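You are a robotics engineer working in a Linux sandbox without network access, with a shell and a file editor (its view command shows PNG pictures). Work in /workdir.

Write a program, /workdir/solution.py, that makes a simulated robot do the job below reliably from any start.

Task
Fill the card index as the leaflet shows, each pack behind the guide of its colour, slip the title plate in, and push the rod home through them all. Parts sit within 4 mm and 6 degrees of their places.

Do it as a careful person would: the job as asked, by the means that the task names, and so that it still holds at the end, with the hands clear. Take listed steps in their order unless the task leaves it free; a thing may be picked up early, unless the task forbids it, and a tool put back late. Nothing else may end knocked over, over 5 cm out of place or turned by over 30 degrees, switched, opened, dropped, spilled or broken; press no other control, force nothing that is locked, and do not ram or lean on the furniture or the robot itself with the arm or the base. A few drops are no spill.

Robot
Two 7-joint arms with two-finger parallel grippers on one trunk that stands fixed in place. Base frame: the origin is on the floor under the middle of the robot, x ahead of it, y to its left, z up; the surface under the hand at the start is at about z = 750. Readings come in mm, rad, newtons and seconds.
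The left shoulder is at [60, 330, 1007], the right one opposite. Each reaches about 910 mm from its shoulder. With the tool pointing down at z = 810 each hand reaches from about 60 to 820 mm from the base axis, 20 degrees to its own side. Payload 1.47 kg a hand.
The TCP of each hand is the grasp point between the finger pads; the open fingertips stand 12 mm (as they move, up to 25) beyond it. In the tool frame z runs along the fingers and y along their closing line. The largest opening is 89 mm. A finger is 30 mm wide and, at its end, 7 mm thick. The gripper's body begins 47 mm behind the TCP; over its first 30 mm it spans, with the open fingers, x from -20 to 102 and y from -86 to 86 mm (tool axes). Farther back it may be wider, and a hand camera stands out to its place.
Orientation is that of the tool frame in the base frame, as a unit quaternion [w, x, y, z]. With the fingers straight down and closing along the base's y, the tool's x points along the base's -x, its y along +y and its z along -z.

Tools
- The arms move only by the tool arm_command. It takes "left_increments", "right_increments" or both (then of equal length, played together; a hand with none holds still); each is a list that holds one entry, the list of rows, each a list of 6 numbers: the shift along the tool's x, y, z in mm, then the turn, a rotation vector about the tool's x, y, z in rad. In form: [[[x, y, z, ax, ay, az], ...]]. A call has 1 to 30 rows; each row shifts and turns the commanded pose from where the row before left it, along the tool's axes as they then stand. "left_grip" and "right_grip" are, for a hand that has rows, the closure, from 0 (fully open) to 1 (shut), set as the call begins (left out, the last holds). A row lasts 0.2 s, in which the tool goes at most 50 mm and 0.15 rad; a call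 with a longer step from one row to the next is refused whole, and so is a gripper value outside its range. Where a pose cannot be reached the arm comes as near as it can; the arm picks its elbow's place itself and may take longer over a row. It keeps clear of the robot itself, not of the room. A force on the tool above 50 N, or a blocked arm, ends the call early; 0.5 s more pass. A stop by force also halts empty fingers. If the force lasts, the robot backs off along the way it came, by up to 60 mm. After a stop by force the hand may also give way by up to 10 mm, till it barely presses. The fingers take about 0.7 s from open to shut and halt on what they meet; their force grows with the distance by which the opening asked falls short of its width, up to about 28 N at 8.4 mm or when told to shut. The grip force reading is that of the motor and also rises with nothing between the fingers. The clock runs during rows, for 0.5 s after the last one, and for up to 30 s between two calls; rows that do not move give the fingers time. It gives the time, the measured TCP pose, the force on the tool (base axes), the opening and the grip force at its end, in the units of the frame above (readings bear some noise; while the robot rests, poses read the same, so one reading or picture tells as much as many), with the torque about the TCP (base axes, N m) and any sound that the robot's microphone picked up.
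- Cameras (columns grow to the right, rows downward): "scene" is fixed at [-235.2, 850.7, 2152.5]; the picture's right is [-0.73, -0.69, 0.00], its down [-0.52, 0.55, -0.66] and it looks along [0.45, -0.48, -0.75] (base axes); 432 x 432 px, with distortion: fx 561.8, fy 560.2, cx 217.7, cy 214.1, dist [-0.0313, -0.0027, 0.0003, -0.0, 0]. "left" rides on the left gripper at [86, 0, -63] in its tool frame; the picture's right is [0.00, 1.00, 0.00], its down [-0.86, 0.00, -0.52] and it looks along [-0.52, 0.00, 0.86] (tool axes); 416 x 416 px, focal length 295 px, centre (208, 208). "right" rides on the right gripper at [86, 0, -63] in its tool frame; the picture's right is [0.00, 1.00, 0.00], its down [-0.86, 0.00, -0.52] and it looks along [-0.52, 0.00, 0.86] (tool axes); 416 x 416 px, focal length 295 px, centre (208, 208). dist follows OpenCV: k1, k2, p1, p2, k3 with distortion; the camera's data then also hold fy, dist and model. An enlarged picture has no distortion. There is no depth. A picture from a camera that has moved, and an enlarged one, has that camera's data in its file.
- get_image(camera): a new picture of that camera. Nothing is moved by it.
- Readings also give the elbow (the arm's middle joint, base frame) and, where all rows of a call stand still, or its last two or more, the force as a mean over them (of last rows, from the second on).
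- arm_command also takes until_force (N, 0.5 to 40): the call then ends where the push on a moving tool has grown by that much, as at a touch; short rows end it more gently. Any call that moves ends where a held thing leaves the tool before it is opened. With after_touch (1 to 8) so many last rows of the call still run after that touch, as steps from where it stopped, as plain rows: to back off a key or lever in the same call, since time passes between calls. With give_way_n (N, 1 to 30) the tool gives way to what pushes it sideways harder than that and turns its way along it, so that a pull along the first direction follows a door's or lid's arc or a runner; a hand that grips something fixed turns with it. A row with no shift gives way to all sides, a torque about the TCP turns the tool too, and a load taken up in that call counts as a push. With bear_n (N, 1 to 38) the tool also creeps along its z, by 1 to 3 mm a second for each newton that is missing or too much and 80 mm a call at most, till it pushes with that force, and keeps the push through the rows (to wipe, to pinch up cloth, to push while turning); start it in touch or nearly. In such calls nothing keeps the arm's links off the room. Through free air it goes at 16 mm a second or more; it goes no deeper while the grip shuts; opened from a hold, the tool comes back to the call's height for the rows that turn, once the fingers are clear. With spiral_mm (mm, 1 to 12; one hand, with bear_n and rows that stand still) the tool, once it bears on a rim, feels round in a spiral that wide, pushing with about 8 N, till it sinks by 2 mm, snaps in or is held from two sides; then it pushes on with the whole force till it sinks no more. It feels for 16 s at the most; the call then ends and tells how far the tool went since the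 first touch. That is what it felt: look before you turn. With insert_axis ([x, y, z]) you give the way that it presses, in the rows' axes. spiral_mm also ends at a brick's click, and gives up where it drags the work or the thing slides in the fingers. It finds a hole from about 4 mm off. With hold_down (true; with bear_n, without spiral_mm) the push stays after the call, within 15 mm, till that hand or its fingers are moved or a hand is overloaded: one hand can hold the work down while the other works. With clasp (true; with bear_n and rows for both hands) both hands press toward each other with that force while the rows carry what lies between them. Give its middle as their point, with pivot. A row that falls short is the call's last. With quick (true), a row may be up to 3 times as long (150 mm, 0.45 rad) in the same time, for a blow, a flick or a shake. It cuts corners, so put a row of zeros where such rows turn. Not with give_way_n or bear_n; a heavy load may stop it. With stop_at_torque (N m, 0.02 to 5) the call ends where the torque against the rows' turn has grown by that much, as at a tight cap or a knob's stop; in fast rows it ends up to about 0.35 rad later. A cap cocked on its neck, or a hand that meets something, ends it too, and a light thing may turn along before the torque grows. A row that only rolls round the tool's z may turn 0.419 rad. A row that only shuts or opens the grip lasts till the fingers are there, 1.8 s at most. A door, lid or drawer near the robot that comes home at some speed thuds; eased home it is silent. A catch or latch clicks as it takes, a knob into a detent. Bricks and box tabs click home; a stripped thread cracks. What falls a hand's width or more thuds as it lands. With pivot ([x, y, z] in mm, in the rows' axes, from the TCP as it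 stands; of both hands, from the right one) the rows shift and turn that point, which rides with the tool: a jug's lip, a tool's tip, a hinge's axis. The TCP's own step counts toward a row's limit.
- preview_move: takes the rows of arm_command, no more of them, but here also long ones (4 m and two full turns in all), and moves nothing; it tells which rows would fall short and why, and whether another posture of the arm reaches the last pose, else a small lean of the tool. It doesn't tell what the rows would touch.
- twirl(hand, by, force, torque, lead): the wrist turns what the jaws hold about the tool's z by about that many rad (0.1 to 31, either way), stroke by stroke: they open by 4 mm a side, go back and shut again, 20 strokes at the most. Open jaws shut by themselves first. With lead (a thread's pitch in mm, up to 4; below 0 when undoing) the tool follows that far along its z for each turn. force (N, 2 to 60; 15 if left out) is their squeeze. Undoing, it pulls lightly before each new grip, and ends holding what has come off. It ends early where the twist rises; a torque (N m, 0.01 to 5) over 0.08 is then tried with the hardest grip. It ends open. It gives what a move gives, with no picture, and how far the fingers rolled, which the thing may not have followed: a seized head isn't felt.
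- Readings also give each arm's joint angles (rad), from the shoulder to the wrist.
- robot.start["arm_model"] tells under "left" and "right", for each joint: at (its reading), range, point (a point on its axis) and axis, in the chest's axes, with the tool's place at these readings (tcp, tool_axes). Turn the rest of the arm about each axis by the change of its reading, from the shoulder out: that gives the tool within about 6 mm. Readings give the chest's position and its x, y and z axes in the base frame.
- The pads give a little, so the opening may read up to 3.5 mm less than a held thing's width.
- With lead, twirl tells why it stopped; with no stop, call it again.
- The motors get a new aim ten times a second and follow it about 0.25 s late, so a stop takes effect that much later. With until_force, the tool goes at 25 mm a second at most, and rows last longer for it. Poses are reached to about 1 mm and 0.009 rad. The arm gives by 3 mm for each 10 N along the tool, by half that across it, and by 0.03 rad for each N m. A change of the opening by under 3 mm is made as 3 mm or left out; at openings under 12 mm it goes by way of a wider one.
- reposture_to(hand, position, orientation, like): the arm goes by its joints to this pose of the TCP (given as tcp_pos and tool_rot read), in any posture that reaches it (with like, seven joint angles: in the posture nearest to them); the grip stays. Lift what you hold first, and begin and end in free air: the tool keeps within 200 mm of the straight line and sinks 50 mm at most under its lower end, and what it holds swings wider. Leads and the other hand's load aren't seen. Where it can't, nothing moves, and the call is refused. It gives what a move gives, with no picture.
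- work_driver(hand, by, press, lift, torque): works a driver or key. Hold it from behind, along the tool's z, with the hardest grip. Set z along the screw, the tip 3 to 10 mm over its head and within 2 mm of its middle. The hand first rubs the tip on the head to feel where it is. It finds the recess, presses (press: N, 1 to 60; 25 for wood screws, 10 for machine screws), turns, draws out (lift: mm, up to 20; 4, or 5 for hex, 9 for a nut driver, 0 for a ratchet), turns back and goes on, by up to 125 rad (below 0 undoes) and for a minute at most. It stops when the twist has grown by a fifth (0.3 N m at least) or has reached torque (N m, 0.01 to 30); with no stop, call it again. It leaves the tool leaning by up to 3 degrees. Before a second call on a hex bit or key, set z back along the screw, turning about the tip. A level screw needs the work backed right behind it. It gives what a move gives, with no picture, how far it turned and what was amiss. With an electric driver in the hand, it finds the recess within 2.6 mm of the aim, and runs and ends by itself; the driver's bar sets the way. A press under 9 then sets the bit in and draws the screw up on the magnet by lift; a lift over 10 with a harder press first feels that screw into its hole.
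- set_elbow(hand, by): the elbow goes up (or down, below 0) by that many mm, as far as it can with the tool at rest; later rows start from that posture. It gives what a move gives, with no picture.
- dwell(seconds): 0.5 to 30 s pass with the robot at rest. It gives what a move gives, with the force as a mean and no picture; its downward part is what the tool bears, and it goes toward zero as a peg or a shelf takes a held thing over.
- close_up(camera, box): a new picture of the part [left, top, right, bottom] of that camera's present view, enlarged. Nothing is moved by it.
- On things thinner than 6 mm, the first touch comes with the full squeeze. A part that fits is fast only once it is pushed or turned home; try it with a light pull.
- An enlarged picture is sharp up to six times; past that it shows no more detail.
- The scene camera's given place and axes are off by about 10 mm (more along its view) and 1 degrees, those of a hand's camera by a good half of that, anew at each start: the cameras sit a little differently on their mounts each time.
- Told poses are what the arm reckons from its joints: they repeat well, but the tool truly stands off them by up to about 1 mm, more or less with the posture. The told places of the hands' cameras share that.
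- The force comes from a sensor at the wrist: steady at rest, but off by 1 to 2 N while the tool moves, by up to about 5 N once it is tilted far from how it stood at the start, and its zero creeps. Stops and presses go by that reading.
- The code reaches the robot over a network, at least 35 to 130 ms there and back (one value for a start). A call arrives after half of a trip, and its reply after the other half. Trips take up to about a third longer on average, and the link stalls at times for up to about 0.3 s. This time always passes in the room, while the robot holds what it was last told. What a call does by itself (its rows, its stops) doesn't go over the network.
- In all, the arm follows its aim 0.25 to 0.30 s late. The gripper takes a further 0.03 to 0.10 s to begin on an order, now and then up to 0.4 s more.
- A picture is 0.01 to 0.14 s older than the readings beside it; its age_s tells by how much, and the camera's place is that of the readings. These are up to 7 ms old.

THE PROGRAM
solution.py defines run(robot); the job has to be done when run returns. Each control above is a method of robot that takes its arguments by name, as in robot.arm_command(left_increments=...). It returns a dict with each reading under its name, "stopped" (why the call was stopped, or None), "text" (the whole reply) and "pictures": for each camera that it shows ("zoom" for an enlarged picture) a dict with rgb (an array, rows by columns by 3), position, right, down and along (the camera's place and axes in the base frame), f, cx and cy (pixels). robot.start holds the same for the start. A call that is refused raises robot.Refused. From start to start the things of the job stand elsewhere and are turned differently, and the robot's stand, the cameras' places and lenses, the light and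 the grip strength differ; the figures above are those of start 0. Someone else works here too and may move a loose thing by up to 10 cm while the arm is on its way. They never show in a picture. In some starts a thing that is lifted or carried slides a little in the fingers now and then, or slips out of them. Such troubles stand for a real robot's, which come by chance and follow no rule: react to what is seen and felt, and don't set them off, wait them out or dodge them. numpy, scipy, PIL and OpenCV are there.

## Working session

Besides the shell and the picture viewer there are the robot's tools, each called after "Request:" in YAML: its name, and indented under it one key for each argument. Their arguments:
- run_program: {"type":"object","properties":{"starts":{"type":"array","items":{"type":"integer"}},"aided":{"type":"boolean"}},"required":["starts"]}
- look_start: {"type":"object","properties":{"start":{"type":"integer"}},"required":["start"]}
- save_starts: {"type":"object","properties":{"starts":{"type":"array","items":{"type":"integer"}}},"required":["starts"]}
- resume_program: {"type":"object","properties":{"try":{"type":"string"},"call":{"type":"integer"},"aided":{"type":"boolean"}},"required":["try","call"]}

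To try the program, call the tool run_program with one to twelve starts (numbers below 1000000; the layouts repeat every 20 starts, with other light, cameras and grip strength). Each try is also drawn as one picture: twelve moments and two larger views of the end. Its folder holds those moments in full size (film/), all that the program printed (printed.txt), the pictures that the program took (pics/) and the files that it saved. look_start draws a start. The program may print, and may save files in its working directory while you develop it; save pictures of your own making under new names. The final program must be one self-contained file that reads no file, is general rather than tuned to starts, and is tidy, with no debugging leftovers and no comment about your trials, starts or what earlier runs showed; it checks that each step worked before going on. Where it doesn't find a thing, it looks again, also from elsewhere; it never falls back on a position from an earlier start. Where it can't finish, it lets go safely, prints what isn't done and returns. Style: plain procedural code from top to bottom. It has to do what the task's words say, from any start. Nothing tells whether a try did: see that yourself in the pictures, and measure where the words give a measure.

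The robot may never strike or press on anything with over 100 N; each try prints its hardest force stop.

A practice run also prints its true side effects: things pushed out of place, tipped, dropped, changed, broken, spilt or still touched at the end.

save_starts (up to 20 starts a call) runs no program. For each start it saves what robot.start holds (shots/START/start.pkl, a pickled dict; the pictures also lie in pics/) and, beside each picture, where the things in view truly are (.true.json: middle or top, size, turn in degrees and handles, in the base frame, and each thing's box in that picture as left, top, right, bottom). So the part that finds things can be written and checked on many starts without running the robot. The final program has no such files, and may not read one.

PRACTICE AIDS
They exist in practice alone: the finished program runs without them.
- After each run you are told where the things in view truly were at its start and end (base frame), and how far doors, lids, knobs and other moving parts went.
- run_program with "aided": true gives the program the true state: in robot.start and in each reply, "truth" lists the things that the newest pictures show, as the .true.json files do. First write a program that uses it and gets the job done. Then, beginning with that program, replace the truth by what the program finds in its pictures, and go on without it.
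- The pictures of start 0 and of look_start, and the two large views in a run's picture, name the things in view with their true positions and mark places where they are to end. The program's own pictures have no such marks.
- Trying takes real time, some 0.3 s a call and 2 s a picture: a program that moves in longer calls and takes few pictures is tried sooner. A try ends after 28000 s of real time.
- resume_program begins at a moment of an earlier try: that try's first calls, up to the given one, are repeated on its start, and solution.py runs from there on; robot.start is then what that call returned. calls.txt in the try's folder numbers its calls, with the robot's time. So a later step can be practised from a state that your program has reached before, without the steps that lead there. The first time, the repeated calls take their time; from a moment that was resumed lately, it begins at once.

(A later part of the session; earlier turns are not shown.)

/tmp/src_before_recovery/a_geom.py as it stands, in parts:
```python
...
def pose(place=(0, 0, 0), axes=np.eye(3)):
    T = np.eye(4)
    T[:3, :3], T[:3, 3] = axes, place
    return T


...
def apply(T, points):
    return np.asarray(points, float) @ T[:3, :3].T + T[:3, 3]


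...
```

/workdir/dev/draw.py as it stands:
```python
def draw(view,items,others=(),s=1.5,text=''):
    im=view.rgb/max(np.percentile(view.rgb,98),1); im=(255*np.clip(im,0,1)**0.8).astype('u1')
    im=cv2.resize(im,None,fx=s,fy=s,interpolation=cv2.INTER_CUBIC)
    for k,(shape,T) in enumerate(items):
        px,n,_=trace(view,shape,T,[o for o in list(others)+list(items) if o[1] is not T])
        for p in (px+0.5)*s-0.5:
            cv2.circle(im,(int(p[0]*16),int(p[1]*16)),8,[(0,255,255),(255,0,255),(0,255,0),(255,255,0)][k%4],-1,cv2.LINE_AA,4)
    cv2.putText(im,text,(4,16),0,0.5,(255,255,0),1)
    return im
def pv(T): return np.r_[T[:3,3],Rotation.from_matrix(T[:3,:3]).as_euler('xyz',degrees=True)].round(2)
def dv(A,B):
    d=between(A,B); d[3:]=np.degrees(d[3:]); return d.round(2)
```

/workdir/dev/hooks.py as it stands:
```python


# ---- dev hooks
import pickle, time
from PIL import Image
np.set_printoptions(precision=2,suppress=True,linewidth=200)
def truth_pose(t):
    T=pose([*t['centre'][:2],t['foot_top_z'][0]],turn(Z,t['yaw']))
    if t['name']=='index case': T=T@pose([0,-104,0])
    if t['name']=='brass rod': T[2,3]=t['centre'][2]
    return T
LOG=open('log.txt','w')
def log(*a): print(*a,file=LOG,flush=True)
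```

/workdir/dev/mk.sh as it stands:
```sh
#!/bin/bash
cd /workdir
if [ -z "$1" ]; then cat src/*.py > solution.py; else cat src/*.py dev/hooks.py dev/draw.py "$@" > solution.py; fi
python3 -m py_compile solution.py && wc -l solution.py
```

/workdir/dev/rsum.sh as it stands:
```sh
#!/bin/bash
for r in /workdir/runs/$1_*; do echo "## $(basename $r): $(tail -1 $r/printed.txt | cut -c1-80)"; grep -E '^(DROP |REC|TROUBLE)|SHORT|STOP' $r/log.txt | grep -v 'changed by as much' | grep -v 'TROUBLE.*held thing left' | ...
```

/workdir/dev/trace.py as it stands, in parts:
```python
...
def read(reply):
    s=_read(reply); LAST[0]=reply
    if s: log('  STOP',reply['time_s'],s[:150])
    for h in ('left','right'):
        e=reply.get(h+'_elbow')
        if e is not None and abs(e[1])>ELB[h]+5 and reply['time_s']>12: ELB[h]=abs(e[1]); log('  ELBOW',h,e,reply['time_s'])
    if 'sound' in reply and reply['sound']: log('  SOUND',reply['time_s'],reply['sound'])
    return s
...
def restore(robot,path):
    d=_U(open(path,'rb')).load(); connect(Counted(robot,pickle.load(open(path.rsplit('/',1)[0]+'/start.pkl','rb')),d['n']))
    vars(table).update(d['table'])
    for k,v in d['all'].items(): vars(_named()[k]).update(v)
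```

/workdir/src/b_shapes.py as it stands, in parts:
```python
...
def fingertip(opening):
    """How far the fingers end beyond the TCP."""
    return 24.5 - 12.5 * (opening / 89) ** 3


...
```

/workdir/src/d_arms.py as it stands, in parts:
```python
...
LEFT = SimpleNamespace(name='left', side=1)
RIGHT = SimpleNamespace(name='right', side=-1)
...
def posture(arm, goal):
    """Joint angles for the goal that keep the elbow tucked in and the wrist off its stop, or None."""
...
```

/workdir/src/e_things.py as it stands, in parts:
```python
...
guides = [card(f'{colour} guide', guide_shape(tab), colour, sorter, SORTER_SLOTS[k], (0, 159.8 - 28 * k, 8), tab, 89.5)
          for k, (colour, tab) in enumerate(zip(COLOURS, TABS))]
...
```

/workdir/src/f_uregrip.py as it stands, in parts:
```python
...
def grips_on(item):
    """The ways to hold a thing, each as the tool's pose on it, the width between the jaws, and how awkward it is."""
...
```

Request:
run_program:
  starts: [218,219,220,221,222,223]

```text
start 218: the program ran to its end; ended at 1076 s after 670 calls; force stops 1, the hardest at 50 N; side effects: none; picture: runs/035_start218/film.png
truly, at the start (base frame, mm): index case middle [576.0, 142.0, 794.0], turned 86.0 degrees; index pack middle [450.0, 368.0, 795.0], turned 26.0 degrees; tab guide middle [417.0, -339.0, 805.0], turned 3.0 degrees; index pack middle [497.0, 271.0, 795.0], turned 26.0 degrees; tab guide middle [412.0, -243.0, 805.0], turned 3.0 degrees; index pack middle [418.0, 433.0, 795.0], turned 26.0 degrees; tab guide middle [419.0, -371.0, 805.0], turned 3.0 degrees; index pack middle [482.0, 303.0, 795.0], turned 26.0 degrees; tab guide middle [410.0, -211.0, 805.0], turned 3.0 degrees; index pack middle [434.0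, 400.0, 795.0], turned 26.0 degrees; tab guide middle [415.0, -307.0, 805.0], turned 3.0 degrees; index pack middle [466.0, 336.0, 795.0], turned 26.0 degrees; tab guide middle [413.0, -275.0, 805.0], turned 3.0 degrees; back stop middle [791.0, 294.0, 785.0], turned 22.0 degrees; title plate middle [408.0, -179.0, 778.0], turned 3.0 degrees; brass rod middle [675.0, -183.0, 770.0], turned -17.0 degrees
truly, at the end (base frame, mm): index case middle [523.0, 0.0, 794.0], turned -90.0 degrees; tab guide middle [417.0, -339.0, 805.0], turned 3.0 degrees; tab guide middle [412.0, -243.0, 805.0], turned 3.0 degrees; index pack middle [418.0, 433.0, 795.0], turned 26.0 degrees; tab guide middle [419.0, -371.0, 805.0], turned 3.0 degrees; index pack middle [538.0, 0.0, 795.0], turned 90.0 degrees; tab guide middle [598.0, -131.0, 751.0], turned -124.0 degrees; index pack middle [566.0, 0.0, 795.0], turned -90.0 degrees; tab guide middle [552.0, 1.0, 805.0], turned -90.0 degrees; index pack middle [594.0, 0.0, 795.0], turned -89.0 degrees; tab guide middle [580.0, 0.0, 805.0], turned -89.0 degrees; back stop middle [613.0, 0.0, 793.0], turned -90.0 degrees; title plate middle [408.0, -179.0, 778.0], turned 3.0 degrees; brass rod middle [675.0, -183.0, 770.0], turned -17.0 degrees; pack sorter middle [458.0, 352.0, 763.0], turned 26.0 degrees; guide sorter middle [413.0, -275.0, 763.0], turned 3.0 degrees
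Trouble: the left hand did not get there (the held thing left the tool)
Trouble: the right hand did not get there (the held thing left the tool)
Trouble: the right hand did not get there (out of reach)
Trouble: the fingers missed the pink guide
Trouble: the fingers missed the pink guide
Trouble: the fingers missed the pink guide
Trouble: the fingers missed the pink guide
Trouble: the fingers missed the pink guide
Not done: pink guide, blue pack, blue guide, yellow pack, yellow guide, grey pack, grey guide, title plate, rod

start 219: the program ran to its end; ended at 2702 s after 1774 calls; force stops 0; side effects: none; picture: runs/035_start219/film.png
truly, at the start (base frame, mm): index case middle [514.0, -52.0, 794.0], turned -97.0 degrees; index pack middle [476.0, 246.0, 795.0], turned -4.0 degrees; tab guide middle [536.0, -408.0, 805.0], turned 8.0 degrees; index pack middle [468.0, 139.0, 795.0], turned -4.0 degrees; tab guide middle [523.0, -313.0, 805.0], turned 8.0 degrees; index pack middle [482.0, 318.0, 795.0], turned -4.0 degrees; tab guide middle [541.0, -440.0, 805.0], turned 8.0 degrees; index pack middle [471.0, 175.0, 795.0], turned -4.0 degrees; tab guide middle [518.0, -282.0, 805.0], turned 8.0 degrees; index pack middle [479.0, 282.0, 795.0], turned -4.0 degrees; tab guide middle [532.0, -377.0, 805.0], turned 8.0 degrees; index pack middle [474.0, 210.0, 795.0], turned -4.0 degrees; tab guide middle [527.0, -345.0, 805.0], turned 8.0 degrees; back stop middle [644.0, 267.0, 785.0], turned -13.0 degrees; title plate middle [514.0, -250.0, 778.0], turned 8.0 degrees; brass rod middle [692.0, -388.0, 770.0], turned -10.0 degrees
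truly, at the end (base frame, mm): index case middle [521.0, -2.0, 794.0], turned -89.0 degrees; index pack middle [451.0, -2.0, 795.0], turned -89.0 degrees; tab guide middle [438.0, -2.0, 805.0], turned -89.0 degrees; index pack middle [479.0, -3.0, 795.0], turned -89.0 degrees; tab guide middle [465.0, -2.0, 805.0], turned -89.0 degrees; index pack middle [507.0, -3.0, 795.0], turned 91.0 degrees; tab guide middle [493.0, -1.0, 805.0], turned -90.0 degrees; index pack middle [535.0, -2.0, 795.0], turned -90.0 degrees; tab guide middle [521.0, -2.0, 805.0], turned -89.0 degrees; index pack middle [563.0, -2.0, 795.0], turned -89.0 degrees; tab guide middle [549.0, -1.0, 805.0], turned -89.0 degrees; index pack middle [591.0, -1.0, 795.0], turned -89.0 degrees; tab guide middle [577.0, -1.0, 805.0], turned -90.0 degrees; back stop middle [611.0, -1.0, 793.0], turned -89.0 degrees; title plate middle [416.0, -2.0, 819.0], turned 90.0 degrees; brass rod middle [951.0, -307.0, 754.0], turned -128.0 degrees
Trouble: the right hand did not get there (stopped in row 5 (right hand): the held thing left the tool; the commanded pose is now the measured one)
Trouble: the right hand did not get there (the held thing left the tool)
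Trouble: the right hand did not get there (stopped in row 5 (right hand): the held thing left the tool; the commanded pose is now the measured one)
Trouble: the right hand did not get there (stopped in row 8 (right hand): the held thing left the tool; the commanded pose is now the measured one)
Trouble: the left hand did not get there (the held thing left the tool)
Trouble: the right hand did not get there (the held thing left the tool)
Trouble: the right arm finds no way
Trouble: the right arm finds no way
Trouble: the blue guide is not seen in the fingers
Trouble: the right hand did not get there (stopped in row 3 (right hand): the held thing left the tool; the commanded pose is now the measured one)
Trouble: the blue guide is not seen in the fingers
Trouble: the right hand did not get there (stopped in row 3 (right hand): the held thing left the tool; the commanded pose is now the measured one)
Trouble: the blue guide is not seen in the fingers
Trouble: the fingers missed the blue guide
Trouble: the fingers missed the blue guide
Trouble: the right hand did not get there (the held thing left the tool)
Trouble: the right hand did not get there (the held thing left the tool)
Trouble: the rod is nowhere to be seen
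Trouble: the rod is nowhere to be seen
Trouble: the rod is nowhere to be seen
Trouble: the rod has shifted
Trouble: the rod is nowhere to be seen
Trouble: the rod is nowhere to be seen
Not done: rod

start 220: the program ran to its end; ended at 1705 s after 1064 calls; force stops 1, the hardest at 74 N; side effects: none; picture: runs/035_start220/film.png
truly, at the start (base frame, mm): index case middle [610.0, 67.0, 794.0], turned 104.0 degrees; index pack middle [492.0, 299.0, 795.0], turned -2.0 degrees; tab guide middle [558.0, -321.0, 805.0], turned 17.0 degrees; index pack middle [487.0, 191.0, 795.0], turned -2.0 degrees; tab guide middle [529.0, -230.0, 805.0], turned 17.0 degrees; index pack middle [494.0, 371.0, 795.0], turned -2.0 degrees; tab guide middle [568.0, -352.0, 805.0], turned 17.0 degrees; index pack middle [489.0, 227.0, 795.0], turned -2.0 degrees; tab guide middle [520.0, -199.0, 805.0], turned 17.0 degrees; index pack middle [493.0, 335.0, 795.0], turned -2.0 degrees; tab guide middle [549.0, -291.0, 805.0], turned 17.0 degrees; index pack middle [490.0, 263.0, 795.0], turned -2.0 degrees; tab guide middle [539.0, -260.0, 805.0], turned 17.0 degrees; back stop middle [662.0, 247.0, 785.0], turned -39.0 degrees; title plate middle [510.0, -169.0, 778.0], turned 17.0 degrees; brass rod middle [752.0, -264.0, 770.0], turned -21.0 degrees
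truly, at the end (base frame, mm): index case middle [570.0, -2.0, 794.0], turned -90.0 degrees; index pack middle [501.0, -3.0, 795.0], turned -90.0 degrees; index pack middle [529.0, -2.0, 795.0], turned -90.0 degrees; tab guide middle [515.0, -3.0, 805.0], turned -90.0 degrees; index pack middle [557.0, -1.0, 795.0], turned -90.0 degrees; tab guide middle [543.0, -2.0, 805.0], turned -90.0 degrees; index pack middle [585.0, -2.0, 795.0], turned -90.0 degrees; tab guide middle [571.0, -1.0, 805.0], turned -90.0 degrees; index pack middle [613.0, -1.0, 795.0], turned -90.0 degrees; tab guide middle [598.0, -1.0, 805.0], turned -90.0 degrees; index pack middle [641.0, -2.0, 795.0], turned -90.0 degrees; tab guide middle [627.0, -1.0, 805.0], turned -90.0 degrees; back stop middle [661.0, -1.0, 793.0], turned -90.0 degrees; brass rod middle [573.0, -191.0, 779.0], turned -28.0 degrees; pack sorter middle [491.0, 281.0, 763.0], turned -2.0 degrees; guide sorter middle [539.0, -260.0, 763.0], turned 17.0 degrees
Trouble: the left hand did not get there (stopped in row 4 (left hand): the held thing left the tool; the commanded pose is now the measured one)
Trouble: the left hand did not get there (the held thing left the tool)
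Trouble: the right hand did not get there (the held thing left the tool)
Trouble: the right hand did not get there (stopped in row 12 (right hand): the held thing left the tool; the commanded pose is now the measured one)
Trouble: the blue guide is not seen in the fingers
Trouble: the left arm finds no way
Trouble: the right arm was stopped (stopped (right hand): the held thing left the tool; the commanded pose is now the measured one)
Trouble: the blue guide is not seen in the fingers
Trouble: the right hand did not get there (the held thing left the tool)
Trouble: the right hand did not get there (the held thing left the tool)
Trouble: the right hand did not get there (the held thing left the tool)
Trouble: there is no room to take the rod
Trouble: there is no room to take the rod
Trouble: there is no room to take the rod
Trouble: there is no room to take the rod
Trouble: there is no room to take the rod
Not done: rod

start 221: the program ran to its end; ended at 745 s after 447 calls; force stops 0; side effects: index guide green on the floor; picture: runs/035_start221/film.png
truly, at the start (base frame, mm): index case middle [645.0, -36.0, 794.0], turned -167.0 degrees; index pack middle [560.0, 269.0, 795.0], turned 2.0 degrees; tab guide middle [474.0, -383.0, 805.0], turned -10.0 degrees; index pack middle [563.0, 161.0, 795.0], turned 2.0 degrees; tab guide middle [491.0, -288.0, 805.0], turned -10.0 degrees; index pack middle [558.0, 341.0, 795.0], turned 2.0 degrees; tab guide middle [469.0, -415.0, 805.0], turned -10.0 degrees; index pack middle [562.0, 197.0, 795.0], turned 2.0 degrees; tab guide middle [497.0, -257.0, 805.0], turned -10.0 degrees; index pack middle [559.0, 305.0, 795.0], turned 2.0 degrees; tab guide middle [480.0, -352.0, 805.0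], turned -10.0 degrees; index pack middle [561.0, 233.0, 795.0], turned 2.0 degrees; tab guide middle [485.0, -320.0, 805.0], turned -10.0 degrees; back stop middle [698.0, 215.0, 785.0], turned -30.0 degrees; title plate middle [502.0, -225.0, 778.0], turned -10.0 degrees; brass rod middle [705.0, -320.0, 770.0], turned 18.0 degrees
truly, at the end (base frame, mm): index case middle [574.0, -1.0, 794.0], turned -91.0 degrees; index pack middle [560.0, 269.0, 795.0], turned 2.0 degrees; tab guide middle [474.0, -383.0, 805.0], turned -10.0 degrees; index pack middle [563.0, 161.0, 795.0], turned 2.0 degrees; tab guide middle [491.0, -288.0, 805.0], turned -10.0 degrees; index pack middle [558.0, 341.0, 795.0], turned 2.0 degrees; tab guide middle [469.0, -415.0, 805.0], turned -10.0 degrees; index pack middle [562.0, 197.0, 795.0], turned 2.0 degrees; tab guide middle [497.0, -257.0, 805.0], turned -10.0 degrees; index pack middle [617.0, -2.0, 795.0], turned -91.0 degrees; index pack middle [644.0, -1.0, 795.0], turned -91.0 degrees; tab guide middle [630.0, -1.0, 805.0], turned -91.0 degrees; back stop middle [664.0, -3.0, 793.0], turned -90.0 degrees; title plate middle [502.0, -225.0, 778.0], turned -10.0 degrees; brass rod middle [705.0, -320.0, 770.0], turned 18.0 degrees; guide sorter middle [485.0, -320.0, 763.0], turned -10.0 degrees
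Trouble: the right hand did not get there (the held thing left the tool)
Trouble: the right arm was stopped (stopped (right hand): the held thing left the tool; the commanded pose is now the measured one)
Trouble: the fingers missed the green guide
Trouble: there is no room to take the green guide
Trouble: there is no room to take the green guide
Trouble: there is no room to take the green guide
Trouble: there is no room to take the green guide
Trouble: there is no room to take the green guide
Not done: green guide, pink pack, pink guide, blue pack, blue guide, yellow pack, yellow guide, grey pack, grey guide, title plate, rod

start 222: the program ran to its end; ended at 517 s after 337 calls; force stops 0; side effects: none; picture: runs/035_start222/film.png
truly, at the start (base frame, mm): index case middle [568.0, 66.0, 794.0], turned 117.0 degrees; index pack middle [473.0, 331.0, 795.0], turned -26.0 degrees; tab guide middle [477.0, -264.0, 805.0], turned 10.0 degrees; index pack middle [424.0, 234.0, 795.0], turned -26.0 degrees; tab guide middle [461.0, -169.0, 805.0], turned 10.0 degrees; index pack middle [505.0, 395.0, 795.0], turned -26.0 degrees; tab guide middle [482.0, -295.0, 805.0], turned 10.0 degrees; index pack middle [440.0, 266.0, 795.0], turned -26.0 degrees; tab guide middle [456.0, -137.0, 805.0], turned 10.0 degrees; index pack middle [489.0, 363.0, 795.0], turned -26.0 degrees; tab guide middle [472.0, -232.0, 805.0], turned 10.0 degrees; index pack middle [457.0, 299.0, 795.0], turned -26.0 degrees; tab guide middle [466.0, -201.0, 805.0], turned 10.0 degrees; back stop middle [663.0, 343.0, 785.0], turned -29.0 degrees; title plate middle [450.0, -106.0, 778.0], turned 10.0 degrees; brass rod middle [750.0, -167.0, 770.0], turned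 3.0 degrees
truly, at the end (base frame, mm): index case middle [524.0, 31.0, 794.0], turned -90.0 degrees; index pack middle [473.0, 331.0, 795.0], turned -26.0 degrees; tab guide middle [477.0, -264.0, 805.0], turned 10.0 degrees; index pack middle [424.0, 234.0, 795.0], turned -26.0 degrees; tab guide middle [461.0, -169.0, 805.0], turned 10.0 degrees; index pack middle [505.0, 395.0, 795.0], turned -26.0 degrees; tab guide middle [482.0, -295.0, 805.0], turned 10.0 degrees; index pack middle [440.0, 266.0, 795.0], turned -26.0 degrees; tab guide middle [456.0, -136.0, 805.0], turned 10.0 degrees; index pack middle [489.0, 363.0, 795.0], turned -26.0 degrees; tab guide middle [472.0, -232.0, 805.0], turned 10.0 degrees; index pack middle [594.0, 32.0, 795.0], turned -90.0 degrees; tab guide middle [580.0, -83.0, 751.0], turned -163.0 degrees; back stop middle [614.0, 32.0, 793.0], turned -90.0 degrees; title plate middle [450.0, -106.0, 778.0], turned 10.0 degrees; brass rod middle [750.0, -167.0, 770.0], turned 3.0 degrees
Trouble: the left hand did not get there (stopped in row 6 (left hand): the held thing left the tool; the commanded pose is now the measured one)
Trouble: the right hand did not get there (the held thing left the tool)
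Trouble: the right arm finds no way
Trouble: the right arm finds no way
Trouble: the right arm finds no way
Trouble: the right arm finds no way
Trouble: the right arm finds no way
Trouble: the right arm was stopped (stopped (right hand): the arm was blocked; the commanded pose is now the measured one)
Trouble: the right arm was stopped (stopped (right hand): the arm was blocked; the commanded pose is now the measured one)
Trouble: the right arm was stopped (stopped (right hand): the arm was blocked (forearm on something outside); the commanded pose is now the measured one)
Trouble: the right arm was stopped (stopped (right hand): the arm was blocked; the commanded pose is now the measured one)
Trouble: the right arm was stopped (stopped (right hand): the arm was blocked; the commanded pose is now the measured one)
Trouble: the right arm was stopped (stopped (right hand): the arm was blocked; the commanded pose is now the measured one)
Not done: orange guide, green pack, green guide, pink pack, pink guide, blue pack, blue guide, yellow pack, yellow guide, grey pack, grey guide, title plate, rod

start 223: the program ran to its end; ended at 1965 s after 1280 calls; force stops 0; side effects: none; picture: runs/035_start223/film.png
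truly, at the start (base frame, mm): index case middle [472.0, -2.0, 794.0], turned 77.0 degrees; index pack middle [439.0, 234.0, 795.0], turned -7.0 degrees; tab guide middle [410.0, -312.0, 805.0], turned -3.0 degrees; index pack middle [427.0, 127.0, 795.0], turned -7.0 degrees; tab guide middle [415.0, -216.0, 805.0], turned -3.0 degrees; index pack middle [448.0, 306.0, 795.0], turned -7.0 degrees; tab guide middle [408.0, -344.0, 805.0], turned -3.0 degrees; index pack middle [431.0, 163.0, 795.0], turned -7.0 degrees; tab guide middle [417.0, -184.0, 805.0], turned -3.0 degrees; index pack middle [443.0, 270.0, 795.0], turned -7.0 degrees; tab guide middle [412.0, -280.0, 805.0], turned -3.0 degrees; index pack middle [435.0, 198.0, 795.0], turned -7.0 degrees; tab guide middle [413.0, -248.0, 805.0], turned -3.0 degrees; back stop middle [571.0, 203.0, 785.0], turned 30.0 degrees; title plate middle [419.0, -152.0, 778.0], turned -3.0 degrees; brass rod middle [637.0, -342.0, 770.0], turned -12.0 degrees
truly, at the end (base frame, mm): index case middle [482.0, -8.0, 794.0], turned -91.0 degrees; index pack middle [413.0, -7.0, 795.0], turned -90.0 degrees; tab guide middle [399.0, -6.0, 805.0], turned -91.0 degrees; index pack middle [441.0, -8.0, 795.0], turned -91.0 degrees; tab guide middle [427.0, -7.0, 805.0], turned -90.0 degrees; index pack middle [469.0, -7.0, 795.0], turned -90.0 degrees; tab guide middle [454.0, -6.0, 805.0], turned -91.0 degrees; index pack middle [496.0, -7.0, 795.0], turned -91.0 degrees; tab guide middle [483.0, -7.0, 805.0], turned -90.0 degrees; index pack middle [525.0, -8.0, 795.0], turned -91.0 degrees; tab guide middle [511.0, -7.0, 805.0], turned -91.0 degrees; index pack middle [553.0, -7.0, 795.0], turned -90.0 degrees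; tab guide middle [539.0, -8.0, 805.0], turned -91.0 degrees; back stop middle [572.0, -8.0, 793.0], turned -91.0 degrees; title plate middle [436.0, -97.0, 751.0], turned -20.0 degrees; brass rod middle [637.0, -342.0, 770.0], turned -12.0 degrees
Trouble: the left hand did not get there (stopped in row 5 (left hand): the held thing left the tool; the commanded pose is now the measured one)
Trouble: the left hand did not get there (the held thing left the tool)
Trouble: the green pack is not seen in the fingers
Trouble: the right hand did not get there (blocked)
Trouble: the right hand did not get there (the held thing left the tool)
Trouble: the right hand did not get there (the held thing left the tool)
Trouble: the title plate is nowhere to be seen
Trouble: the title plate is nowhere to be seen
Trouble: the title plate had to be drawn clear
Trouble: the right arm finds no way
Trouble: the right arm finds no way
Trouble: the right arm finds no way
Trouble: the right arm finds no way
Trouble: the right arm finds no way
Not done: title plate, rod
```

```bash
cd /workdir && dev/rsum.sh 035 140 | grep -v 'DROP ' | awk '/^## 035_start2(18|22|23)/{p=1} /^## 035_start2(19|20|21)/{p=0} p' | sed 's/; the commanded pose.*//' | cut -c1-140 | awk '!(/in case/ && 0)' | head -90
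```

```text
## 035_start218: Not done: pink guide, blue pack, blue guide, yellow pack, yellow guide, grey pac
REC seek pink pack [ 540.5 156.9 756.2 90.2 -0.1 -139.6] in case [-157.5 120.9 6.6 90.2 -0.0 -49.8] cpu 8
REC plan 1 cpu 0 ('left', 'w74.0 at [38. -4. 37.] dir [-0. -1. 0.] cam [ 1. -0. 0.]', 88.0, array([1., 0.]))
REC hand w12.0 at [-38. 0. 63.] dir [ 0. 0. -1.] cam [-1. 0. -0.] [478.9 26.1 965.4 45. -20. 0. ]
REC seek pink guide [ 528.0 -111.6 751.6 -90.2 -0.1 -116.0] in case [111.0 108.6 1.2 -90.3 -0.0 -26.1] cpu 8
REC plan 1 cpu 0 ('right', 'w77.5 at [38. 2. 39.] dir [-0. 1. -0.] cam [ 1. 0. -0.]', 89.0, array([1., 0.]))
 STOP 691.4 stopped in row 2 (right hand): the force on the tool passed its limit at 50 N (the readings are from after the stop); the comman
 SHORT right [ 544. -165. 776.6 -179.9 0.3 -116.2] goal [ 546.6 -162.3 781.7 179.8 0.1 -115.9] other [ 450. 329.2 1100. -179.8 -10.1 -0.0] [
TROUBLE 694.7 call 427 the right hand did not get there (out of reach)
REC seek pink guide [ 546.1 -115.9 751.5 -90.3 -0.0 -114.4] in case [115.5 126.6 1.4 -90.4 -0.0 -24.5] cpu 7
REC plan 1 cpu 0 ('right', 'w77.5 at [38. 2. 39.] dir [ 0. 1. -0.] cam [-1. 0. -0.]', 89.0, array([1., 0.]))
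TROUBLE 765.9 call 474 the fingers missed the pink guide
REC seek pink guide [ 543.6 -110.5 751.3 -90.3 -0.0 -115.5 ] in case [110.2 124.0 1.1 -90.3 -0.0 -25.6] cpu 8
REC plan 1 cpu 0 ('right', 'w77.5 at [ 0. 2. 39.] dir [-0. 1. -0.] cam [ 1. 0. -0.]', 89.0, array([1., 0.]))
TROUBLE 842.4 call 523 the fingers missed the pink guide
REC seek pink guide [ 553.4 -110.4 751.2 -89.8 -0.1 -116.6] in case [110.7 133.1 1.0 -89.9 -0.1 -26.9] cpu 7
REC plan 1 cpu 0 ('right', 'w77.5 at [ 0. 2. 39.] dir [-0. 1. -0.] cam [ 1. 0. -0.]', 89.0, array([1., 0.]))
 STOP 914.5 stopped in row 1 (right hand): the held thing left the tool
TROUBLE 917.3 call 572 the fingers missed the pink guide
REC seek pink guide [ 557.6 -107.9 751.6 -90.3 0.2 -117.5] in case [108.2 137.6 1.4 -90.4 0.2 -27.8 ] cpu 7
REC plan 1 cpu 0 ('right', 'w77.5 at [19. 2. 39.] dir [-0. 1. -0.] cam [ 1. 0. -0.]', 89.0, array([1., 0.]))
TROUBLE 994.2 call 620 the fingers missed the pink guide
REC seek pink guide [ 558.2 -106.0 751.2 -90.0 -0.2 -120.2] in case [106.8 138.4 0.8 -90.1 -0.1 -30.6] cpu 7
REC plan 1 cpu 0 ('right', 'w77.5 at [19. 2. 39.] dir [-0. 1. -0.] cam [ 1. 0. -0.]', 89.0, array([1., 0.]))
TROUBLE 1069.0 call 667 the fingers missed the pink guide
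## 035_start222: Not done: orange guide, green pack, green guide, pink pack, pink guide, blue pac
 STOP 162.9 stopped in row 6 (left hand): the held thing left the tool
REC seek back stop [614.1 366.2 757.1 -90.4 0.1 -58.9] in case [-334.8 193.6 7.3 -90.4 0.0 31.1] cpu 7
REC plan 1 cpu 0 ('left', 'w70.0 at [38. 2. 35.] dir [-0. 1. -0.] cam [ 1. 0. -0.]', 84.0, array([1., 0.]))
REC hand w14.0 at [-38. 0. 59.] dir [ 0. 0. -1.] cam [-1. 0. -0.] [478.4 24.7 966.7 -45. 20. 180. ]
 SHORT right [612.5 73.5 960.7 179.6 3.4 89.9] goal [ 613.2 74.6 1000. 179.7 3.4 90.0] other [ 282. 6.1 999.5 179.8 23.0 -173.7 ] ['right ha
REC seek orange guide [ 644.0 -262.9 751.0 90.4 -0.3 171.7] in case [294.8 223.4 1.5 90.4 -0.3 -98.1] cpu 8
REC plan 1 cpu 0 ('right', 'w77.5 at [-38. -2. 39.] dir [-0. -1. 0.] cam [ 1. -0. 0.]', 89.0, array([1., 0.]))
REC hand w2.4 at [38. 0. 83.] dir [-0. 0. -1.] cam [ 1. -0. -0.] [481.3 -33.2 958.7 45. 20. 180. ]
TROUBLE 464.0 call 282 the right arm finds no way
REC hand w2.4 at [38. 0. 83.] dir [-0. 0. -1.] cam [ 1. -0. -0.] [481.3 -33.2 958.7 45. 20. 180. ]
TROUBLE 471.5 call 292 the right arm finds no way
REC hand w2.4 at [38. 0. 83.] dir [-0. 0. -1.] cam [ 1. -0. -0.] [481.3 -33.2 958.7 45. 20. 180. ]
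TROUBLE 479.0 call 302 the right arm finds no way
REC hand w2.4 at [38. 0. 83.] dir [-0. 0. -1.] cam [ 1. -0. -0.] [481.3 -33.2 958.7 45. 20. 180. ]
TROUBLE 486.3 call 312 the right arm finds no way
REC hand w2.4 at [38. 0. 83.] dir [-0. 0. -1.] cam [ 1. -0. -0.] [481.3 -33.2 958.7 45. 20. 180. ]
 STOP 490.3 stopped in row 5 (right hand): the arm was blocked (forearm on something outside)
TROUBLE 494.4 call 322 the right arm finds no way
 STOP 502.1 stopped in row 29 (right hand): the arm was blocked
 STOP 502.7 stopped in row 1 (right hand): the arm was blocked (forearm on something outside)
 STOP 505.8 stopped (right hand): the arm was blocked
TROUBLE 505.8 call 327 the right arm was stopped (stopped (right hand): the arm was blocked
 STOP 508.4 stopped (right hand): the arm was blocked
TROUBLE 508.4 call 329 the right arm was stopped (stopped (right hand): the arm was blocked
 STOP 510.5 stopped (right hand): the arm was blocked (forearm on something outside)
TROUBLE 510.5 call 331 the right arm was stopped (stopped (right hand): the arm was blocked (forearm on something outside); the commanded po
 STOP 512.3 stopped (right hand): the arm was blocked
TROUBLE 512.3 call 333 the right arm was stopped (stopped (right hand): the arm was blocked
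 STOP 514.2 stopped (right hand): the arm was blocked
TROUBLE 514.2 call 335 the right arm was stopped (stopped (right hand): the arm was blocked
 STOP 516.9 stopped (right hand): the arm was blocked
TROUBLE 516.9 call 337 the right arm was stopped (stopped (right hand): the arm was blocked
## 035_start223: Not done: title plate, rod
 STOP 126.9 stopped in row 5 (left hand): the held thing left the tool
REC seek green pack [519.9 22.4 786.6 2.2 33.1 -86.6] in case [-30.4 140.5 36.9 2.3 33.1 4.2] cpu 8
REC plan 1 cpu 2 ('right', 'w12.0 at [-19. 0. 63.] dir [ 0.3 0. -0.9] cam [-0.9 0. -0.3]', 26.0, array([1., 0.]))
TROUBLE 481.3 call 283 the green pack is not seen in the fingers
 STOP 535.9 stopped in row 6 (right hand): the held thing left the tool
TROUBLE 535.9 call 322 the right hand did not get there (blocked)
REC seek green guide [ 418.7 -281.0 757.6 -0.1 0.0 -3.5] in case [274.6 42.4 7.4 -0.1 0.1 87.1] cpu 8
REC plan 1 cpu 2 ('right', 'w2.4 at [22. 0. 83.] dir [-0. 0. -1.] cam [ 1. -0. -0.]', 16.4, array([1., 0.]))
REC seek yellow guide [439.5 -75.0 751.0 59.2 0.1 -5.0] in case [68.3 61.5 0.8 59.2 0.1 85.6] cpu 8
REC plan 1 cpu 1 ('right', 'w2.4 at [48. 0. 71.] dir [-0.6 0. -0.8] cam [ 0.8 -0. -0.6]', 9.4, array([1., 0.]))
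TROUBLE 1315.5 call 834 the title plate is nowhere to be seen
TROUBLE 1419.9 call 901 the title plate is nowhere to be seen
REC seek title plate [ 403.2 -117.9 750.1 -88.3 0.2 -20.8] in case [110.9 25.4 0.0 -88.3 0.1 69.7] cpu 24
REC plan 1 cpu 0 None
REC drag right [30. 0.] [-0. 0.3 -0.9]
TROUBLE 1567.5 call 993 the title plate had to be drawn clear
 SHORT right [124.9 -25.9 941.5 146.0 20.1 113.1] goal [109.1 -27.7 931.1 145.3 24.0 118.0] other [ 449.5 321.9 1099.8 -179.8 -9.9 -0.1] ["r
 SHORT right [124.9 -26.1 941.5 146. 19.9 113.1 ] goal [106.3 -27.7 929.2 145.5 24.7 119.3] other [ 449.5 321.9 1099.8 -179.8 -9.9 -0.1] ["r
TROUBLE 1642.9 call 1049 the right arm finds no way
 SHORT right [125.2 -25.8 941.9 145.9 20.0 112.4] goal [109.3 -27.7 931.0 145.4 24.0 118.1] other [ 449.3 321.8 1099.4 179.8 -9.8 0.0] ["rig
 SHORT right [125.4 -25.9 941.9 145.9 20.0 112.4] goal [106.5 -27.6 929.4 145.5 24.7 118.9] other [ 449.3 321.8 1099.4 179.8 -9.8 0.0] ["rig
TROUBLE 1721.4 call 1106 the right arm finds no way
 SHORT right [125.3 -26.4 941.4 145.7 20.1 112.4] goal [109.2 -27.6 930.8 145.3 24.0 118.1] other [ 450.1 322.3 1100.2 -179.8 -10.2 0.1] ["r
 SHORT right [125.5 -26.4 941.4 145.8 20.1 112.2] goal [106.5 -27.9 929.2 145.4 24.7 118.9] other [ 450.1 322.4 1100.2 -179.8 -10.2 0.1] ["r
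TROUBLE 1800.9 call 1163 the right arm finds no way
 SHORT right [125.2 -26.1 941.7 145.7 20.0 112.6] goal [109.3 -27.7 931.1 145.3 24.0 118.1] other [ 449.4 321.8 1099.7 179.8 -9.9 0.1] ["rig
 SHORT right [125.4 -26. 941.9 145.6 19.9 112.5] goal [106.5 -27.8 929.3 145.4 24.7 119.0] other [ 449.4 321.9 1099.7 179.8 -9.9 0.1] ["righ
TROUBLE 1880.3 call 1220 the right arm finds no way
 SHORT right [125.2 -26.4 940.6 145.6 20.1 112.7] goal [109.2 -27.6 930.8 145.3 24.0 118.0] other [ 449.8 322.5 1100. 179.9 -9.8 0.2] ["righ
 SHORT right [125.1 -26.2 940.8 145.6 19.9 112.7] goal [106.5 -27.9 928.8 145.3 24.7 119.1] other [ 449.8 322.5 1100. 179.9 -9.8 0.2] ["righ
TROUBLE 1959.4 call 1277 the right arm finds no way
```

```bash
cd /workdir && grep -n -i refus runs/035_start222/calls.txt | head -5 | cut -c1-400; sed -n '268,284p' runs/035_start222/calls.txt | cut -c1-300; grep -n -i -h refus runs/035_*/calls.txt | sed 's/^[0-9]*:[0-9]* [0-9.]* s//' | sed 's/[0-9][0-9.]*/N/g' | sort | uniq -c | cut -c1-400
```

```text
268 445.0 s arm_command
269 446.9 s arm_command
270 448.3 s arm_command
271 450.2 s arm_command
272 453.6 s arm_command
273 455.2 s reposture_to
274 458.6 s arm_command
275 460.2 s arm_command
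276 461.8 s arm_command
277 462.9 s arm_command
278 464.0 s arm_command
279 465.6 s reposture_to
280 467.1 s arm_command
281 468.4 s arm_command
282 469.4 s arm_command
283 470.4 s arm_command
284 471.5 s arm_command
```

```bash
cd /workdir && dev/rsum.sh 035 140 | awk '/^## 035_start2(18|22|23)/{p=0} /^## 035_start2(19|20|21)/{p=1} p' | sed 's/; the commanded pose.*//; s/ in case.*//; s/, array.*//; s/ cam \[[^]]*\]//' | grep -v -E 'STOP.*left the tool' | cut -c1-110
```

```text
## 035_start219: Not done: rod
REC seek orange guide [ 532.2 -345.8 757.9 -0.8 -0.3 7.9]
REC plan 1 cpu 2 ('right', 'w2.4 at [38. 0. 83.] dir [-0. 0. -1.]', 16.4
DROP orange guide at [ 531.8 -345.5 834.2 -0.2 -0.4 8.0]
REC seek orange guide [ 533.5 -345.3 758. 0.9 -0.3 8.0]
REC plan 1 cpu 2 ('right', 'w2.4 at [38. 0. 83.] dir [-0. 0. -1.]', 16.4
REC seek green guide [ 533.7 -376.7 757.9 -0.6 -0.2 8.2 ]
REC plan 1 cpu 2 ('right', 'w2.4 at [22. 0. 83.] dir [-0. 0. -1.]', 16.4
REC seek green guide [ 536.6 -375.5 757.9 1.0 -0.1 8.6]
REC plan 1 cpu 2 ('right', 'w2.4 at [22. 0. 83.] dir [-0. 0. -1.]', 16.4
DROP blue pack at [505.4 81.0 870.1 -0.0 -0.3 -66.7]
REC seek blue pack [477.8 101.8 796.3 90.2 54.4 -94.5]
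REC plan 1 cpu 2 ('left', 'w74.0 at [-19. -4. 37.] dir [ 0.4 -0.9 0. ]', 88.0
REC hand w12.0 at [37. 0. 63.] dir [-0.3 0. -0.9] [493.6 22.9 973.1 60.3 -22.9 -33.2]
DROP blue guide at [ 513.5 -168.8 870.8 0.0 -0.1 -52.4]
REC seek blue guide [ 511.2 -161.5 751.0 -90.2 -0.1 -49.0]
REC plan 1 cpu 0 ('right', 'w77.5 at [38. 2. 39.] dir [ 0. 1. -0.]', 89.0
REC hand w2.4 at [-8. 0. 83.] dir [-0. 0. -1.] [481.3 -33.2 958.7 -45. -20. 0. ]
TROUBLE 1116.5 call 718 the right arm finds no way
REC hand w2.4 at [-8. 0. 83.] dir [-0. 0. -1.] [481.3 -33.2 958.7 -45. -20. 0. ]
TROUBLE 1123.9 call 728 the right arm finds no way
REC hand w2.4 at [-8. 0. 83.] dir [-0. 0. -1.] [481.3 -33.2 958.7 -45. -20. 0. ]
TROUBLE 1141.5 call 739 the blue guide is not seen in the fingers
REC seek blue guide [ 437.6 -175.4 750.7 -89.6 0.0 19.2]
REC plan 1 cpu 0 ('right', 'w77.5 at [-38. 2. 39.] dir [-0. 1. -0.]', 89.0
REC hand w2.4 at [-8. 0. 83.] dir [-0. 0. -1.] [481.3 -33.2 958.7 -45. -20. 0. ]
TROUBLE 1230.7 call 796 the blue guide is not seen in the fingers
REC seek blue guide [ 437.9 -173.5 750.5 -89.7 0.0 17.9]
REC plan 1 cpu 0 ('right', 'w77.5 at [-38. 2. 39.] dir [-0. 1. -0.]', 89.0
REC hand w2.4 at [38. 0. 66.] dir [ 0. 0. -1.] [481.3 -33.2 958.7 -45. -20. -0. ]
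TROUBLE 1318.0 call 852 the blue guide is not seen in the fingers
REC seek blue guide [ 438.2 -169.6 751.3 -90.3 0.3 17.5]
REC plan 1 cpu 0 ('left', 'w77.5 at [-19. 2. 39.] dir [-0. 1. -0.]', 89.0
TROUBLE 1393.4 call 899 the fingers missed the blue guide
REC seek blue guide [ 443.4 -182.3 751.4 -90.4 0.1 16.7]
REC plan 1 cpu 0 ('right', 'w77.5 at [-19. 2. 39.] dir [-0. 1. -0.]', 89.0
TROUBLE 1468.1 call 946 the fingers missed the blue guide
REC seek blue guide [ 448.3 -186.1 751.4 -90.6 0.1 17.6]
REC plan 1 cpu 0 ('right', 'w77.5 at [38. 2. 39.] dir [-0. 1. -0.]', 84.5
REC hand w2.4 at [-8. 0. 83.] dir [-0. 0. -1.] [481.3 -33.2 958.7 -45. -20. 0. ]
DROP title plate at [438.7 -60.5 870.1 -0.1 0.0 -66.7]
REC seek title plate [ 455.3 -143.6 751.2 90.5 0.5 -48.4]
REC plan 1 cpu 0 ('right', 'w40.0 at [15. -2. 20.] dir [ 0. -1. 0.]', 54.0
REC hand w2.4 at [-19. 0. 20.] dir [1. 0. 0.] [489.7 0. 993.4 104. 44.1 -80.1]
REC hand w2.4 at [15. 0. 29.] dir [ 0. 0. -1.] [475.9 14.1 977.1 33.4 39.8 -67.0]
DROP rod at [ 691.8 -388.7 861.5 0.0 -0.1 -9.6]
TROUBLE 2147.0 call 1417 the rod is nowhere to be seen
TROUBLE 2257.5 call 1489 the rod is nowhere to be seen
TROUBLE 2368.1 call 1561 the rod is nowhere to be seen
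REC seek rod [ 790.1 -228.7 817.5 48.0 -49.1 115.0]
REC plan 1 cpu 0 ('right', 'w4.9 at [ -7. -44. 2.] dir [-1. 0. 0.3]', 18.9
TROUBLE 2472.6 call 1627 the rod has shifted
TROUBLE 2579.3 call 1699 the rod is nowhere to be seen
TROUBLE 2692.1 call 1771 the rod is nowhere to be seen
## 035_start220: Not done: rod
REC seek back stop [660.8 263.4 756.4 89.7 0.1 -35.2]
REC plan 1 cpu 0 ('left', 'w70.0 at [38. -2. 35.] dir [-0. -1. 0.]', 84.0
REC hand w14.0 at [-19. 0. 59.] dir [ 0. 0. -1.] [478.4 24.7 966.7 45. -20. 0. ]
 SHORT right [659.4 20.3 960.7 179.6 0.0 90.4 ] goal [ 659.9 20.4 1000. 179.6 0.2 90.3] other [ 323. -4.9 1005
DROP blue pack at [522.0 221.8 869.9 0.1 0.2 -36.4]
REC seek blue pack [516.4 225.3 775.7 0.2 0.1 -35.4]
REC plan 1 cpu 2 ('left', 'w12.0 at [-26. 0. 63.] dir [-0. 0. -1.]', 26.0
DROP blue guide at [ 560.1 -227.9 869.5 0.0 0.1 -20.9]
REC seek blue guide [ 614.8 -218.9 768.3 90.6 18.7 17.4 ]
REC plan 1 cpu 1 ('right', 'w77.5 at [38. -8. 39.] dir [ 0.4 -0.9 0. ]', 89.0
REC hand w2.4 at [-19. 0. 66.] dir [ 0. 0. -1.] [483.3 -33.2 959.5 32.7 39.6 157.1]
TROUBLE 932.3 call 565 the blue guide is not seen in the fingers
 SHORT left [ 490.5 -312.9 925.5 -156.1 22.0 -130.0] goal [ 490.3 -312.6 1000. -156.0 22.1 -130.0] other [ 449
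 SHORT left [ 517.9 -319. 968.1 -138.8 -16.7 -71.5] goal [ 519.2 -319.9 1000. -138.9 -16.9 -71.4] other [ 450.
 SHORT left [ 480.4 -318.7 1002. -139.7 -18.8 -67.8] goal [ 530.7 -286.2 983.5 -157.0 -31.4 -35.7] other [ 451
 SHORT left [ 480.4 -318.5 1002. -139.6 -18.7 -67.8] goal [ 531.5 -285.2 983.7 -158.2 -31.7 -33.5] other [ 451
 SHORT left [ 480.4 -318.5 1002. -139.6 -18.7 -67.8] goal [ 531.5 -285.1 983.7 -158.2 -31.7 -33.5] other [ 451
 SHORT left [ 480.4 -318.5 1002. -139.6 -18.7 -67.8] goal [ 531.5 -285.1 983.7 -158.2 -31.7 -33.5] other [ 451
TROUBLE 978.5 call 600 the left arm finds no way
REC plan 1 cpu 1 ('right', 'w77.5 at [-38. 2. 39.] dir [ 0. 1. -0.]', 89.0
 STOP 982.2 stopped in row 3 (right hand): the force on the tool passed its limit at 74 N (the readings are fr
 SHORT left [ 468.3 -278.5 1000.7 -141.7 -15.2 -63.8] goal [ 459.8 21.8 1051.2 -160.8 -17.7 -31.7] other [ 445
 SHORT left [ 468.1 -277.7 1000.6 -141.7 -15.1 -63.7] goal [ 459.1 25. 1050.3 -161.8 -17.9 -31.2] other [ 445.
REC hand w2.4 at [19. 0. 66.] dir [-0.3 0. -0.9] [495.7 -31.2 966.1 -52.6 -33.2 16.8]
REC hand w2.4 at [-8. 0. 83.] dir [-0. 0. -1.] [481.3 -33.2 958.7 -45. -20. 0. ]
TROUBLE 1027.2 call 630 the blue guide is not seen in the fingers
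REC seek blue guide [393.5 -57.5 751.2 89.9 0.2 7.7]
REC plan 1 cpu 1 ('right', 'w77.5 at [-38. -8. 39.] dir [ 0.4 -0.9 0. ]', 89.0
REC hand w2.4 at [19. 0. 66.] dir [-0. 0. -1.] [483.3 -33.2 959.5 32.7 39.6 157.1]
DROP yellow guide at [525.3 -88.8 870.2 0.0 -0.1 -51.8]
REC seek yellow guide [525.7 -79.8 750.9 58.7 0.1 16.9 ]
REC plan 1 cpu 1 ('right', 'w2.4 at [37. 0. 66.] dir [-0.3 0. -0.9]', 16.4
DROP title plate at [ 497.6 -133.6 870.2 -0.0 0.1 -6.4]
REC seek title plate [ 497.3 -133.9 750.4 -0.8 0.1 -9.4]
REC plan 1 cpu 2 ('right', 'w2.4 at [-0. 0. 29.] dir [-0. 0. -1.]', 16.4
DROP rod at [ 569.5 -198.6 884.7 -0.2 0.1 -21.1]
REC seek rod [ 571.1 -193.1 765.8 -10.7 -9.9 -23.7]
REC plan 1 cpu 0 None
REC plan 14 cpu 2 None
TROUBLE 1692.1 call 1062 there is no room to take the rod
REC plan 1 cpu 0 None
REC plan 14 cpu 2 None
TROUBLE 1692.1 call 1062 there is no room to take the rod
REC plan 1 cpu 0 None
REC plan 14 cpu 2 None
TROUBLE 1692.1 call 1062 there is no room to take the rod
REC plan 1 cpu 0 None
REC plan 14 cpu 2 None
TROUBLE 1692.1 call 1062 there is no room to take the rod
REC plan 1 cpu 0 None
REC plan 14 cpu 2 None
TROUBLE 1692.1 call 1062 there is no room to take the rod
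## 035_start221: Not done: green guide, pink pack, pink guide, blue pack, blue guide, yellow pack
DROP green guide at [ 543.1 -158.8 870.2 0.0 -0.1 -53.3]
REC seek green guide [ 560.6 -173.4 751.3 -90.3 0.0 -55.8]
REC plan 1 cpu 0 ('right', 'w77.5 at [-19. 2. 39.] dir [ 0. 1. -0.]', 89.0
REC hand w2.4 at [22. 0. 83.] dir [-0. 0. -1.] [481.3 -33.2 958.7 -45. -20. 0. ]
REC seek green guide [611.3 -2.2 755.2 -0.2 0.0 89.6]
REC plan 1 cpu 2 ('right', 'w2.4 at [22. 0. 83.] dir [-0. 0. -1.]', 9.4
TROUBLE 622.7 call 384 the fingers missed the green guide
REC seek green guide [ 609.1 -0.3 832.4 -173.0 -0.0 89.4]
REC plan 1 cpu 1 None
REC plan 14 cpu 10 None
TROUBLE 713.0 call 445 there is no room to take the green guide
REC plan 1 cpu 2 None
REC plan 14 cpu 10 None
TROUBLE 713.0 call 445 there is no room to take the green guide
REC plan 1 cpu 2 None
REC plan 14 cpu 10 None
TROUBLE 713.0 call 445 there is no room to take the green guide
REC plan 1 cpu 1 None
REC plan 14 cpu 10 None
TROUBLE 713.0 call 445 there is no room to take the green guide
REC plan 1 cpu 2 None
REC plan 14 cpu 10 None
TROUBLE 713.0 call 445 there is no room to take the green guide
```

```bash
cd /workdir && cat > /tmp/x.py <<'E'
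def fk(arm,joints):
    T,points=np.eye(4),[]
    for point,R in zip(arm.points,Rotation.from_rotvec(arm.axes*(joints-arm.zero)[:,None]).as_matrix()):
        points.append(apply(T,point)); T=T@pose(point-R@point,R)
    return T@arm.tool_at_zero,points
def run(robot):
    restore(robot,sorted(glob.glob('/workdir/runs/035_start222/cp*.pkl'),key=lambda s:int(s.split('cp')[-1][:-4]))[-2]); read(robot.start); arm=RIGHT
    print('range',arm.range.T,'joints',arm.joints,LEFT.joints,pv(arm.tool),pv(LEFT.tool))
    part=guides[0]
    g=[g for g,w,_ in grips_on(part) if w>70 and abs(apply(g,fingertip(w)*Z)-(-38,-1.7,38.7)).max()<1 and g[1,2]<-.99 and g[0,0]>.9][0]
    goal=pose((481.3,-33.2,958.7),Rotation.from_euler('xyz',(45,20,180),degrees=True).as_matrix())@g
    q=posture(arm,goal); print(pv(goal),q)
    for s in np.linspace(0,1,6): T,P=fk(arm,arm.joints+(q-arm.joints)*s); print(T[:3,3].round(),T[:3,2].round(1),P[3].round(),P[5].round())
    try: print(robot.reposture_to(hand='right',position=goal[:3,3].tolist(),orientation=Rotation.from_matrix(goal[:3,:3]).as_quat(scalar_first=True).tolist(),like=q.tolist())['stopped'])
    except robot.Refused as e: print(e)
    q0=arm.joints
    for s in np.linspace(0,1,6)[1:]:
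        qs=q0+(q-q0)*s; T=fk(arm,qs)[0]
        try: r=robot.reposture_to(hand='right',position=T[:3,3].tolist(),orientation=Rotation.from_matrix(T[:3,:3]).as_quat(scalar_first=True).tolist(),like=qs.tolist()); read(r); print(r['time_s'],r['stopped'],arm.joints-qs,arm.opening)
        except robot.Refused as e: print(s,e)
E
dev/mk.sh dev/trace.py /tmp/x.py
```

```text
1762 solution.py
```

Request:
resume_program:
  try: "035_start222"
  call: 274

```text
start 222: the program ran to its end; ended at 469 s after 6 calls; force stops 0; side effects: index guide orange is still touched; picture: runs/036_start222/film.png
truly, at the start (base frame, mm): index case middle [568.0, 66.0, 794.0], turned 117.0 degrees; index pack middle [473.0, 331.0, 795.0], turned -26.0 degrees; tab guide middle [477.0, -264.0, 805.0], turned 10.0 degrees; index pack middle [424.0, 234.0, 795.0], turned -26.0 degrees; tab guide middle [461.0, -169.0, 805.0], turned 10.0 degrees; index pack middle [505.0, 395.0, 795.0], turned -26.0 degrees; tab guide middle [482.0, -295.0, 805.0], turned 10.0 degrees; index pack middle [440.0, 266.0, 795.0], turned -26.0 degrees; tab guide middle [456.0, -137.0, 805.0], turned 10.0 degrees; index pack middle [489.0, 363.0, 795.0], turned -26.0 degrees; tab guide middle [472.0, -232.0, 805.0], turned 10.0 degrees; index pack middle [457.0, 299.0, 795.0], turned -26.0 degrees; tab guide middle [466.0, -201.0, 805.0], turned 10.0 degrees; back stop middle [663.0, 343.0, 785.0], turned -29.0 degrees; title plate middle [450.0, -106.0, 778.0], turned 10.0 degrees; brass rod middle [750.0, -167.0, 770.0], turned 3.0 degrees
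truly, at the end (base frame, mm): index case middle [524.0, 31.0, 794.0], turned -90.0 degrees; index pack middle [473.0, 331.0, 795.0], turned -26.0 degrees; tab guide middle [477.0, -264.0, 805.0], turned 10.0 degrees; index pack middle [424.0, 234.0, 795.0], turned -26.0 degrees; tab guide middle [461.0, -169.0, 805.0], turned 10.0 degrees; index pack middle [505.0, 395.0, 795.0], turned -26.0 degrees; tab guide middle [482.0, -295.0, 805.0], turned 10.0 degrees; index pack middle [440.0, 266.0, 795.0], turned -26.0 degrees; tab guide middle [456.0, -136.0, 805.0], turned 10.0 degrees; index pack middle [489.0, 363.0, 795.0], turned -26.0 degrees; tab guide middle [472.0, -232.0, 805.0], turned 10.0 degrees; index pack middle [594.0, 32.0, 795.0], turned -90.0 degrees; tab guide middle [468.0, 1.0, 988.0], turned 180.0 degrees; back stop middle [614.0, 32.0, 793.0], turned -90.0 degrees; title plate middle [450.0, -106.0, 778.0], turned 10.0 degrees; brass rod middle [750.0, -167.0, 770.0], turned 3.0 degrees
range [[-3.05 -2.02 -3.05 -0.05 -3.05 -1.66 -3.05]
 [ 3.05  2.06  3.05  3.16  3.05  3.11  3.05]] joints [ 0.29  0.11  0.04  1.68 -0.    1.36 -2.67] [-0.09 -0.43  0.    2.13  0.02  1.28 -0.1 ] [ 542.6  -165.2  1049.5  -179.98   -0.23  171.98] [ 450.1   361.8  1099.9  -179.86   -9.87   -0.24]
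[ 503.65  -16.09 1006.94  135.     20.    180.  ] [ 0.49 -0.08  0.    2.26  1.13  0.6   2.62]
[ 543. -165. 1050.] [-0.  0. -1.] [ 139. -304. 1293.] [ 471. -190. 1297.]
[ 528. -104. 1037.] [-0.   0.2 -1. ] [ 128. -305. 1296.] [ 455. -180. 1272.]
[ 516.  -56. 1031.] [ 0.   0.4 -0.9] [ 117. -307. 1298.] [ 438. -173. 1247.]
[ 509.  -25. 1028.] [ 0.1  0.6 -0.8] [ 106. -309. 1300.] [ 418. -168. 1223.]
[ 506.  -12. 1021.] [ 0.1  0.7 -0.7] [  95. -313. 1302.] [ 396. -165. 1198.]
[ 504.  -16. 1007.] [ 0.2  0.7 -0.7] [  85. -317. 1303.] [ 373. -164. 1173.]
it found no way there; nothing moved
460.7 None [ 0. -0. -0.  0.  0. -0. -0.] 77.0
462.6 None [-0.01  0.    0.01 -0.    0.   -0.    0.  ] 77.0
464.6 None [-0.03 -0.    0.03  0.    0.   -0.01 -0.  ] 77.0
466.6 None [-0.06 -0.    0.06  0.    0.01 -0.   -0.01] 77.0
468.6 None [-0.11 -0.    0.1   0.    0.02  0.   -0.01] 77.0
```

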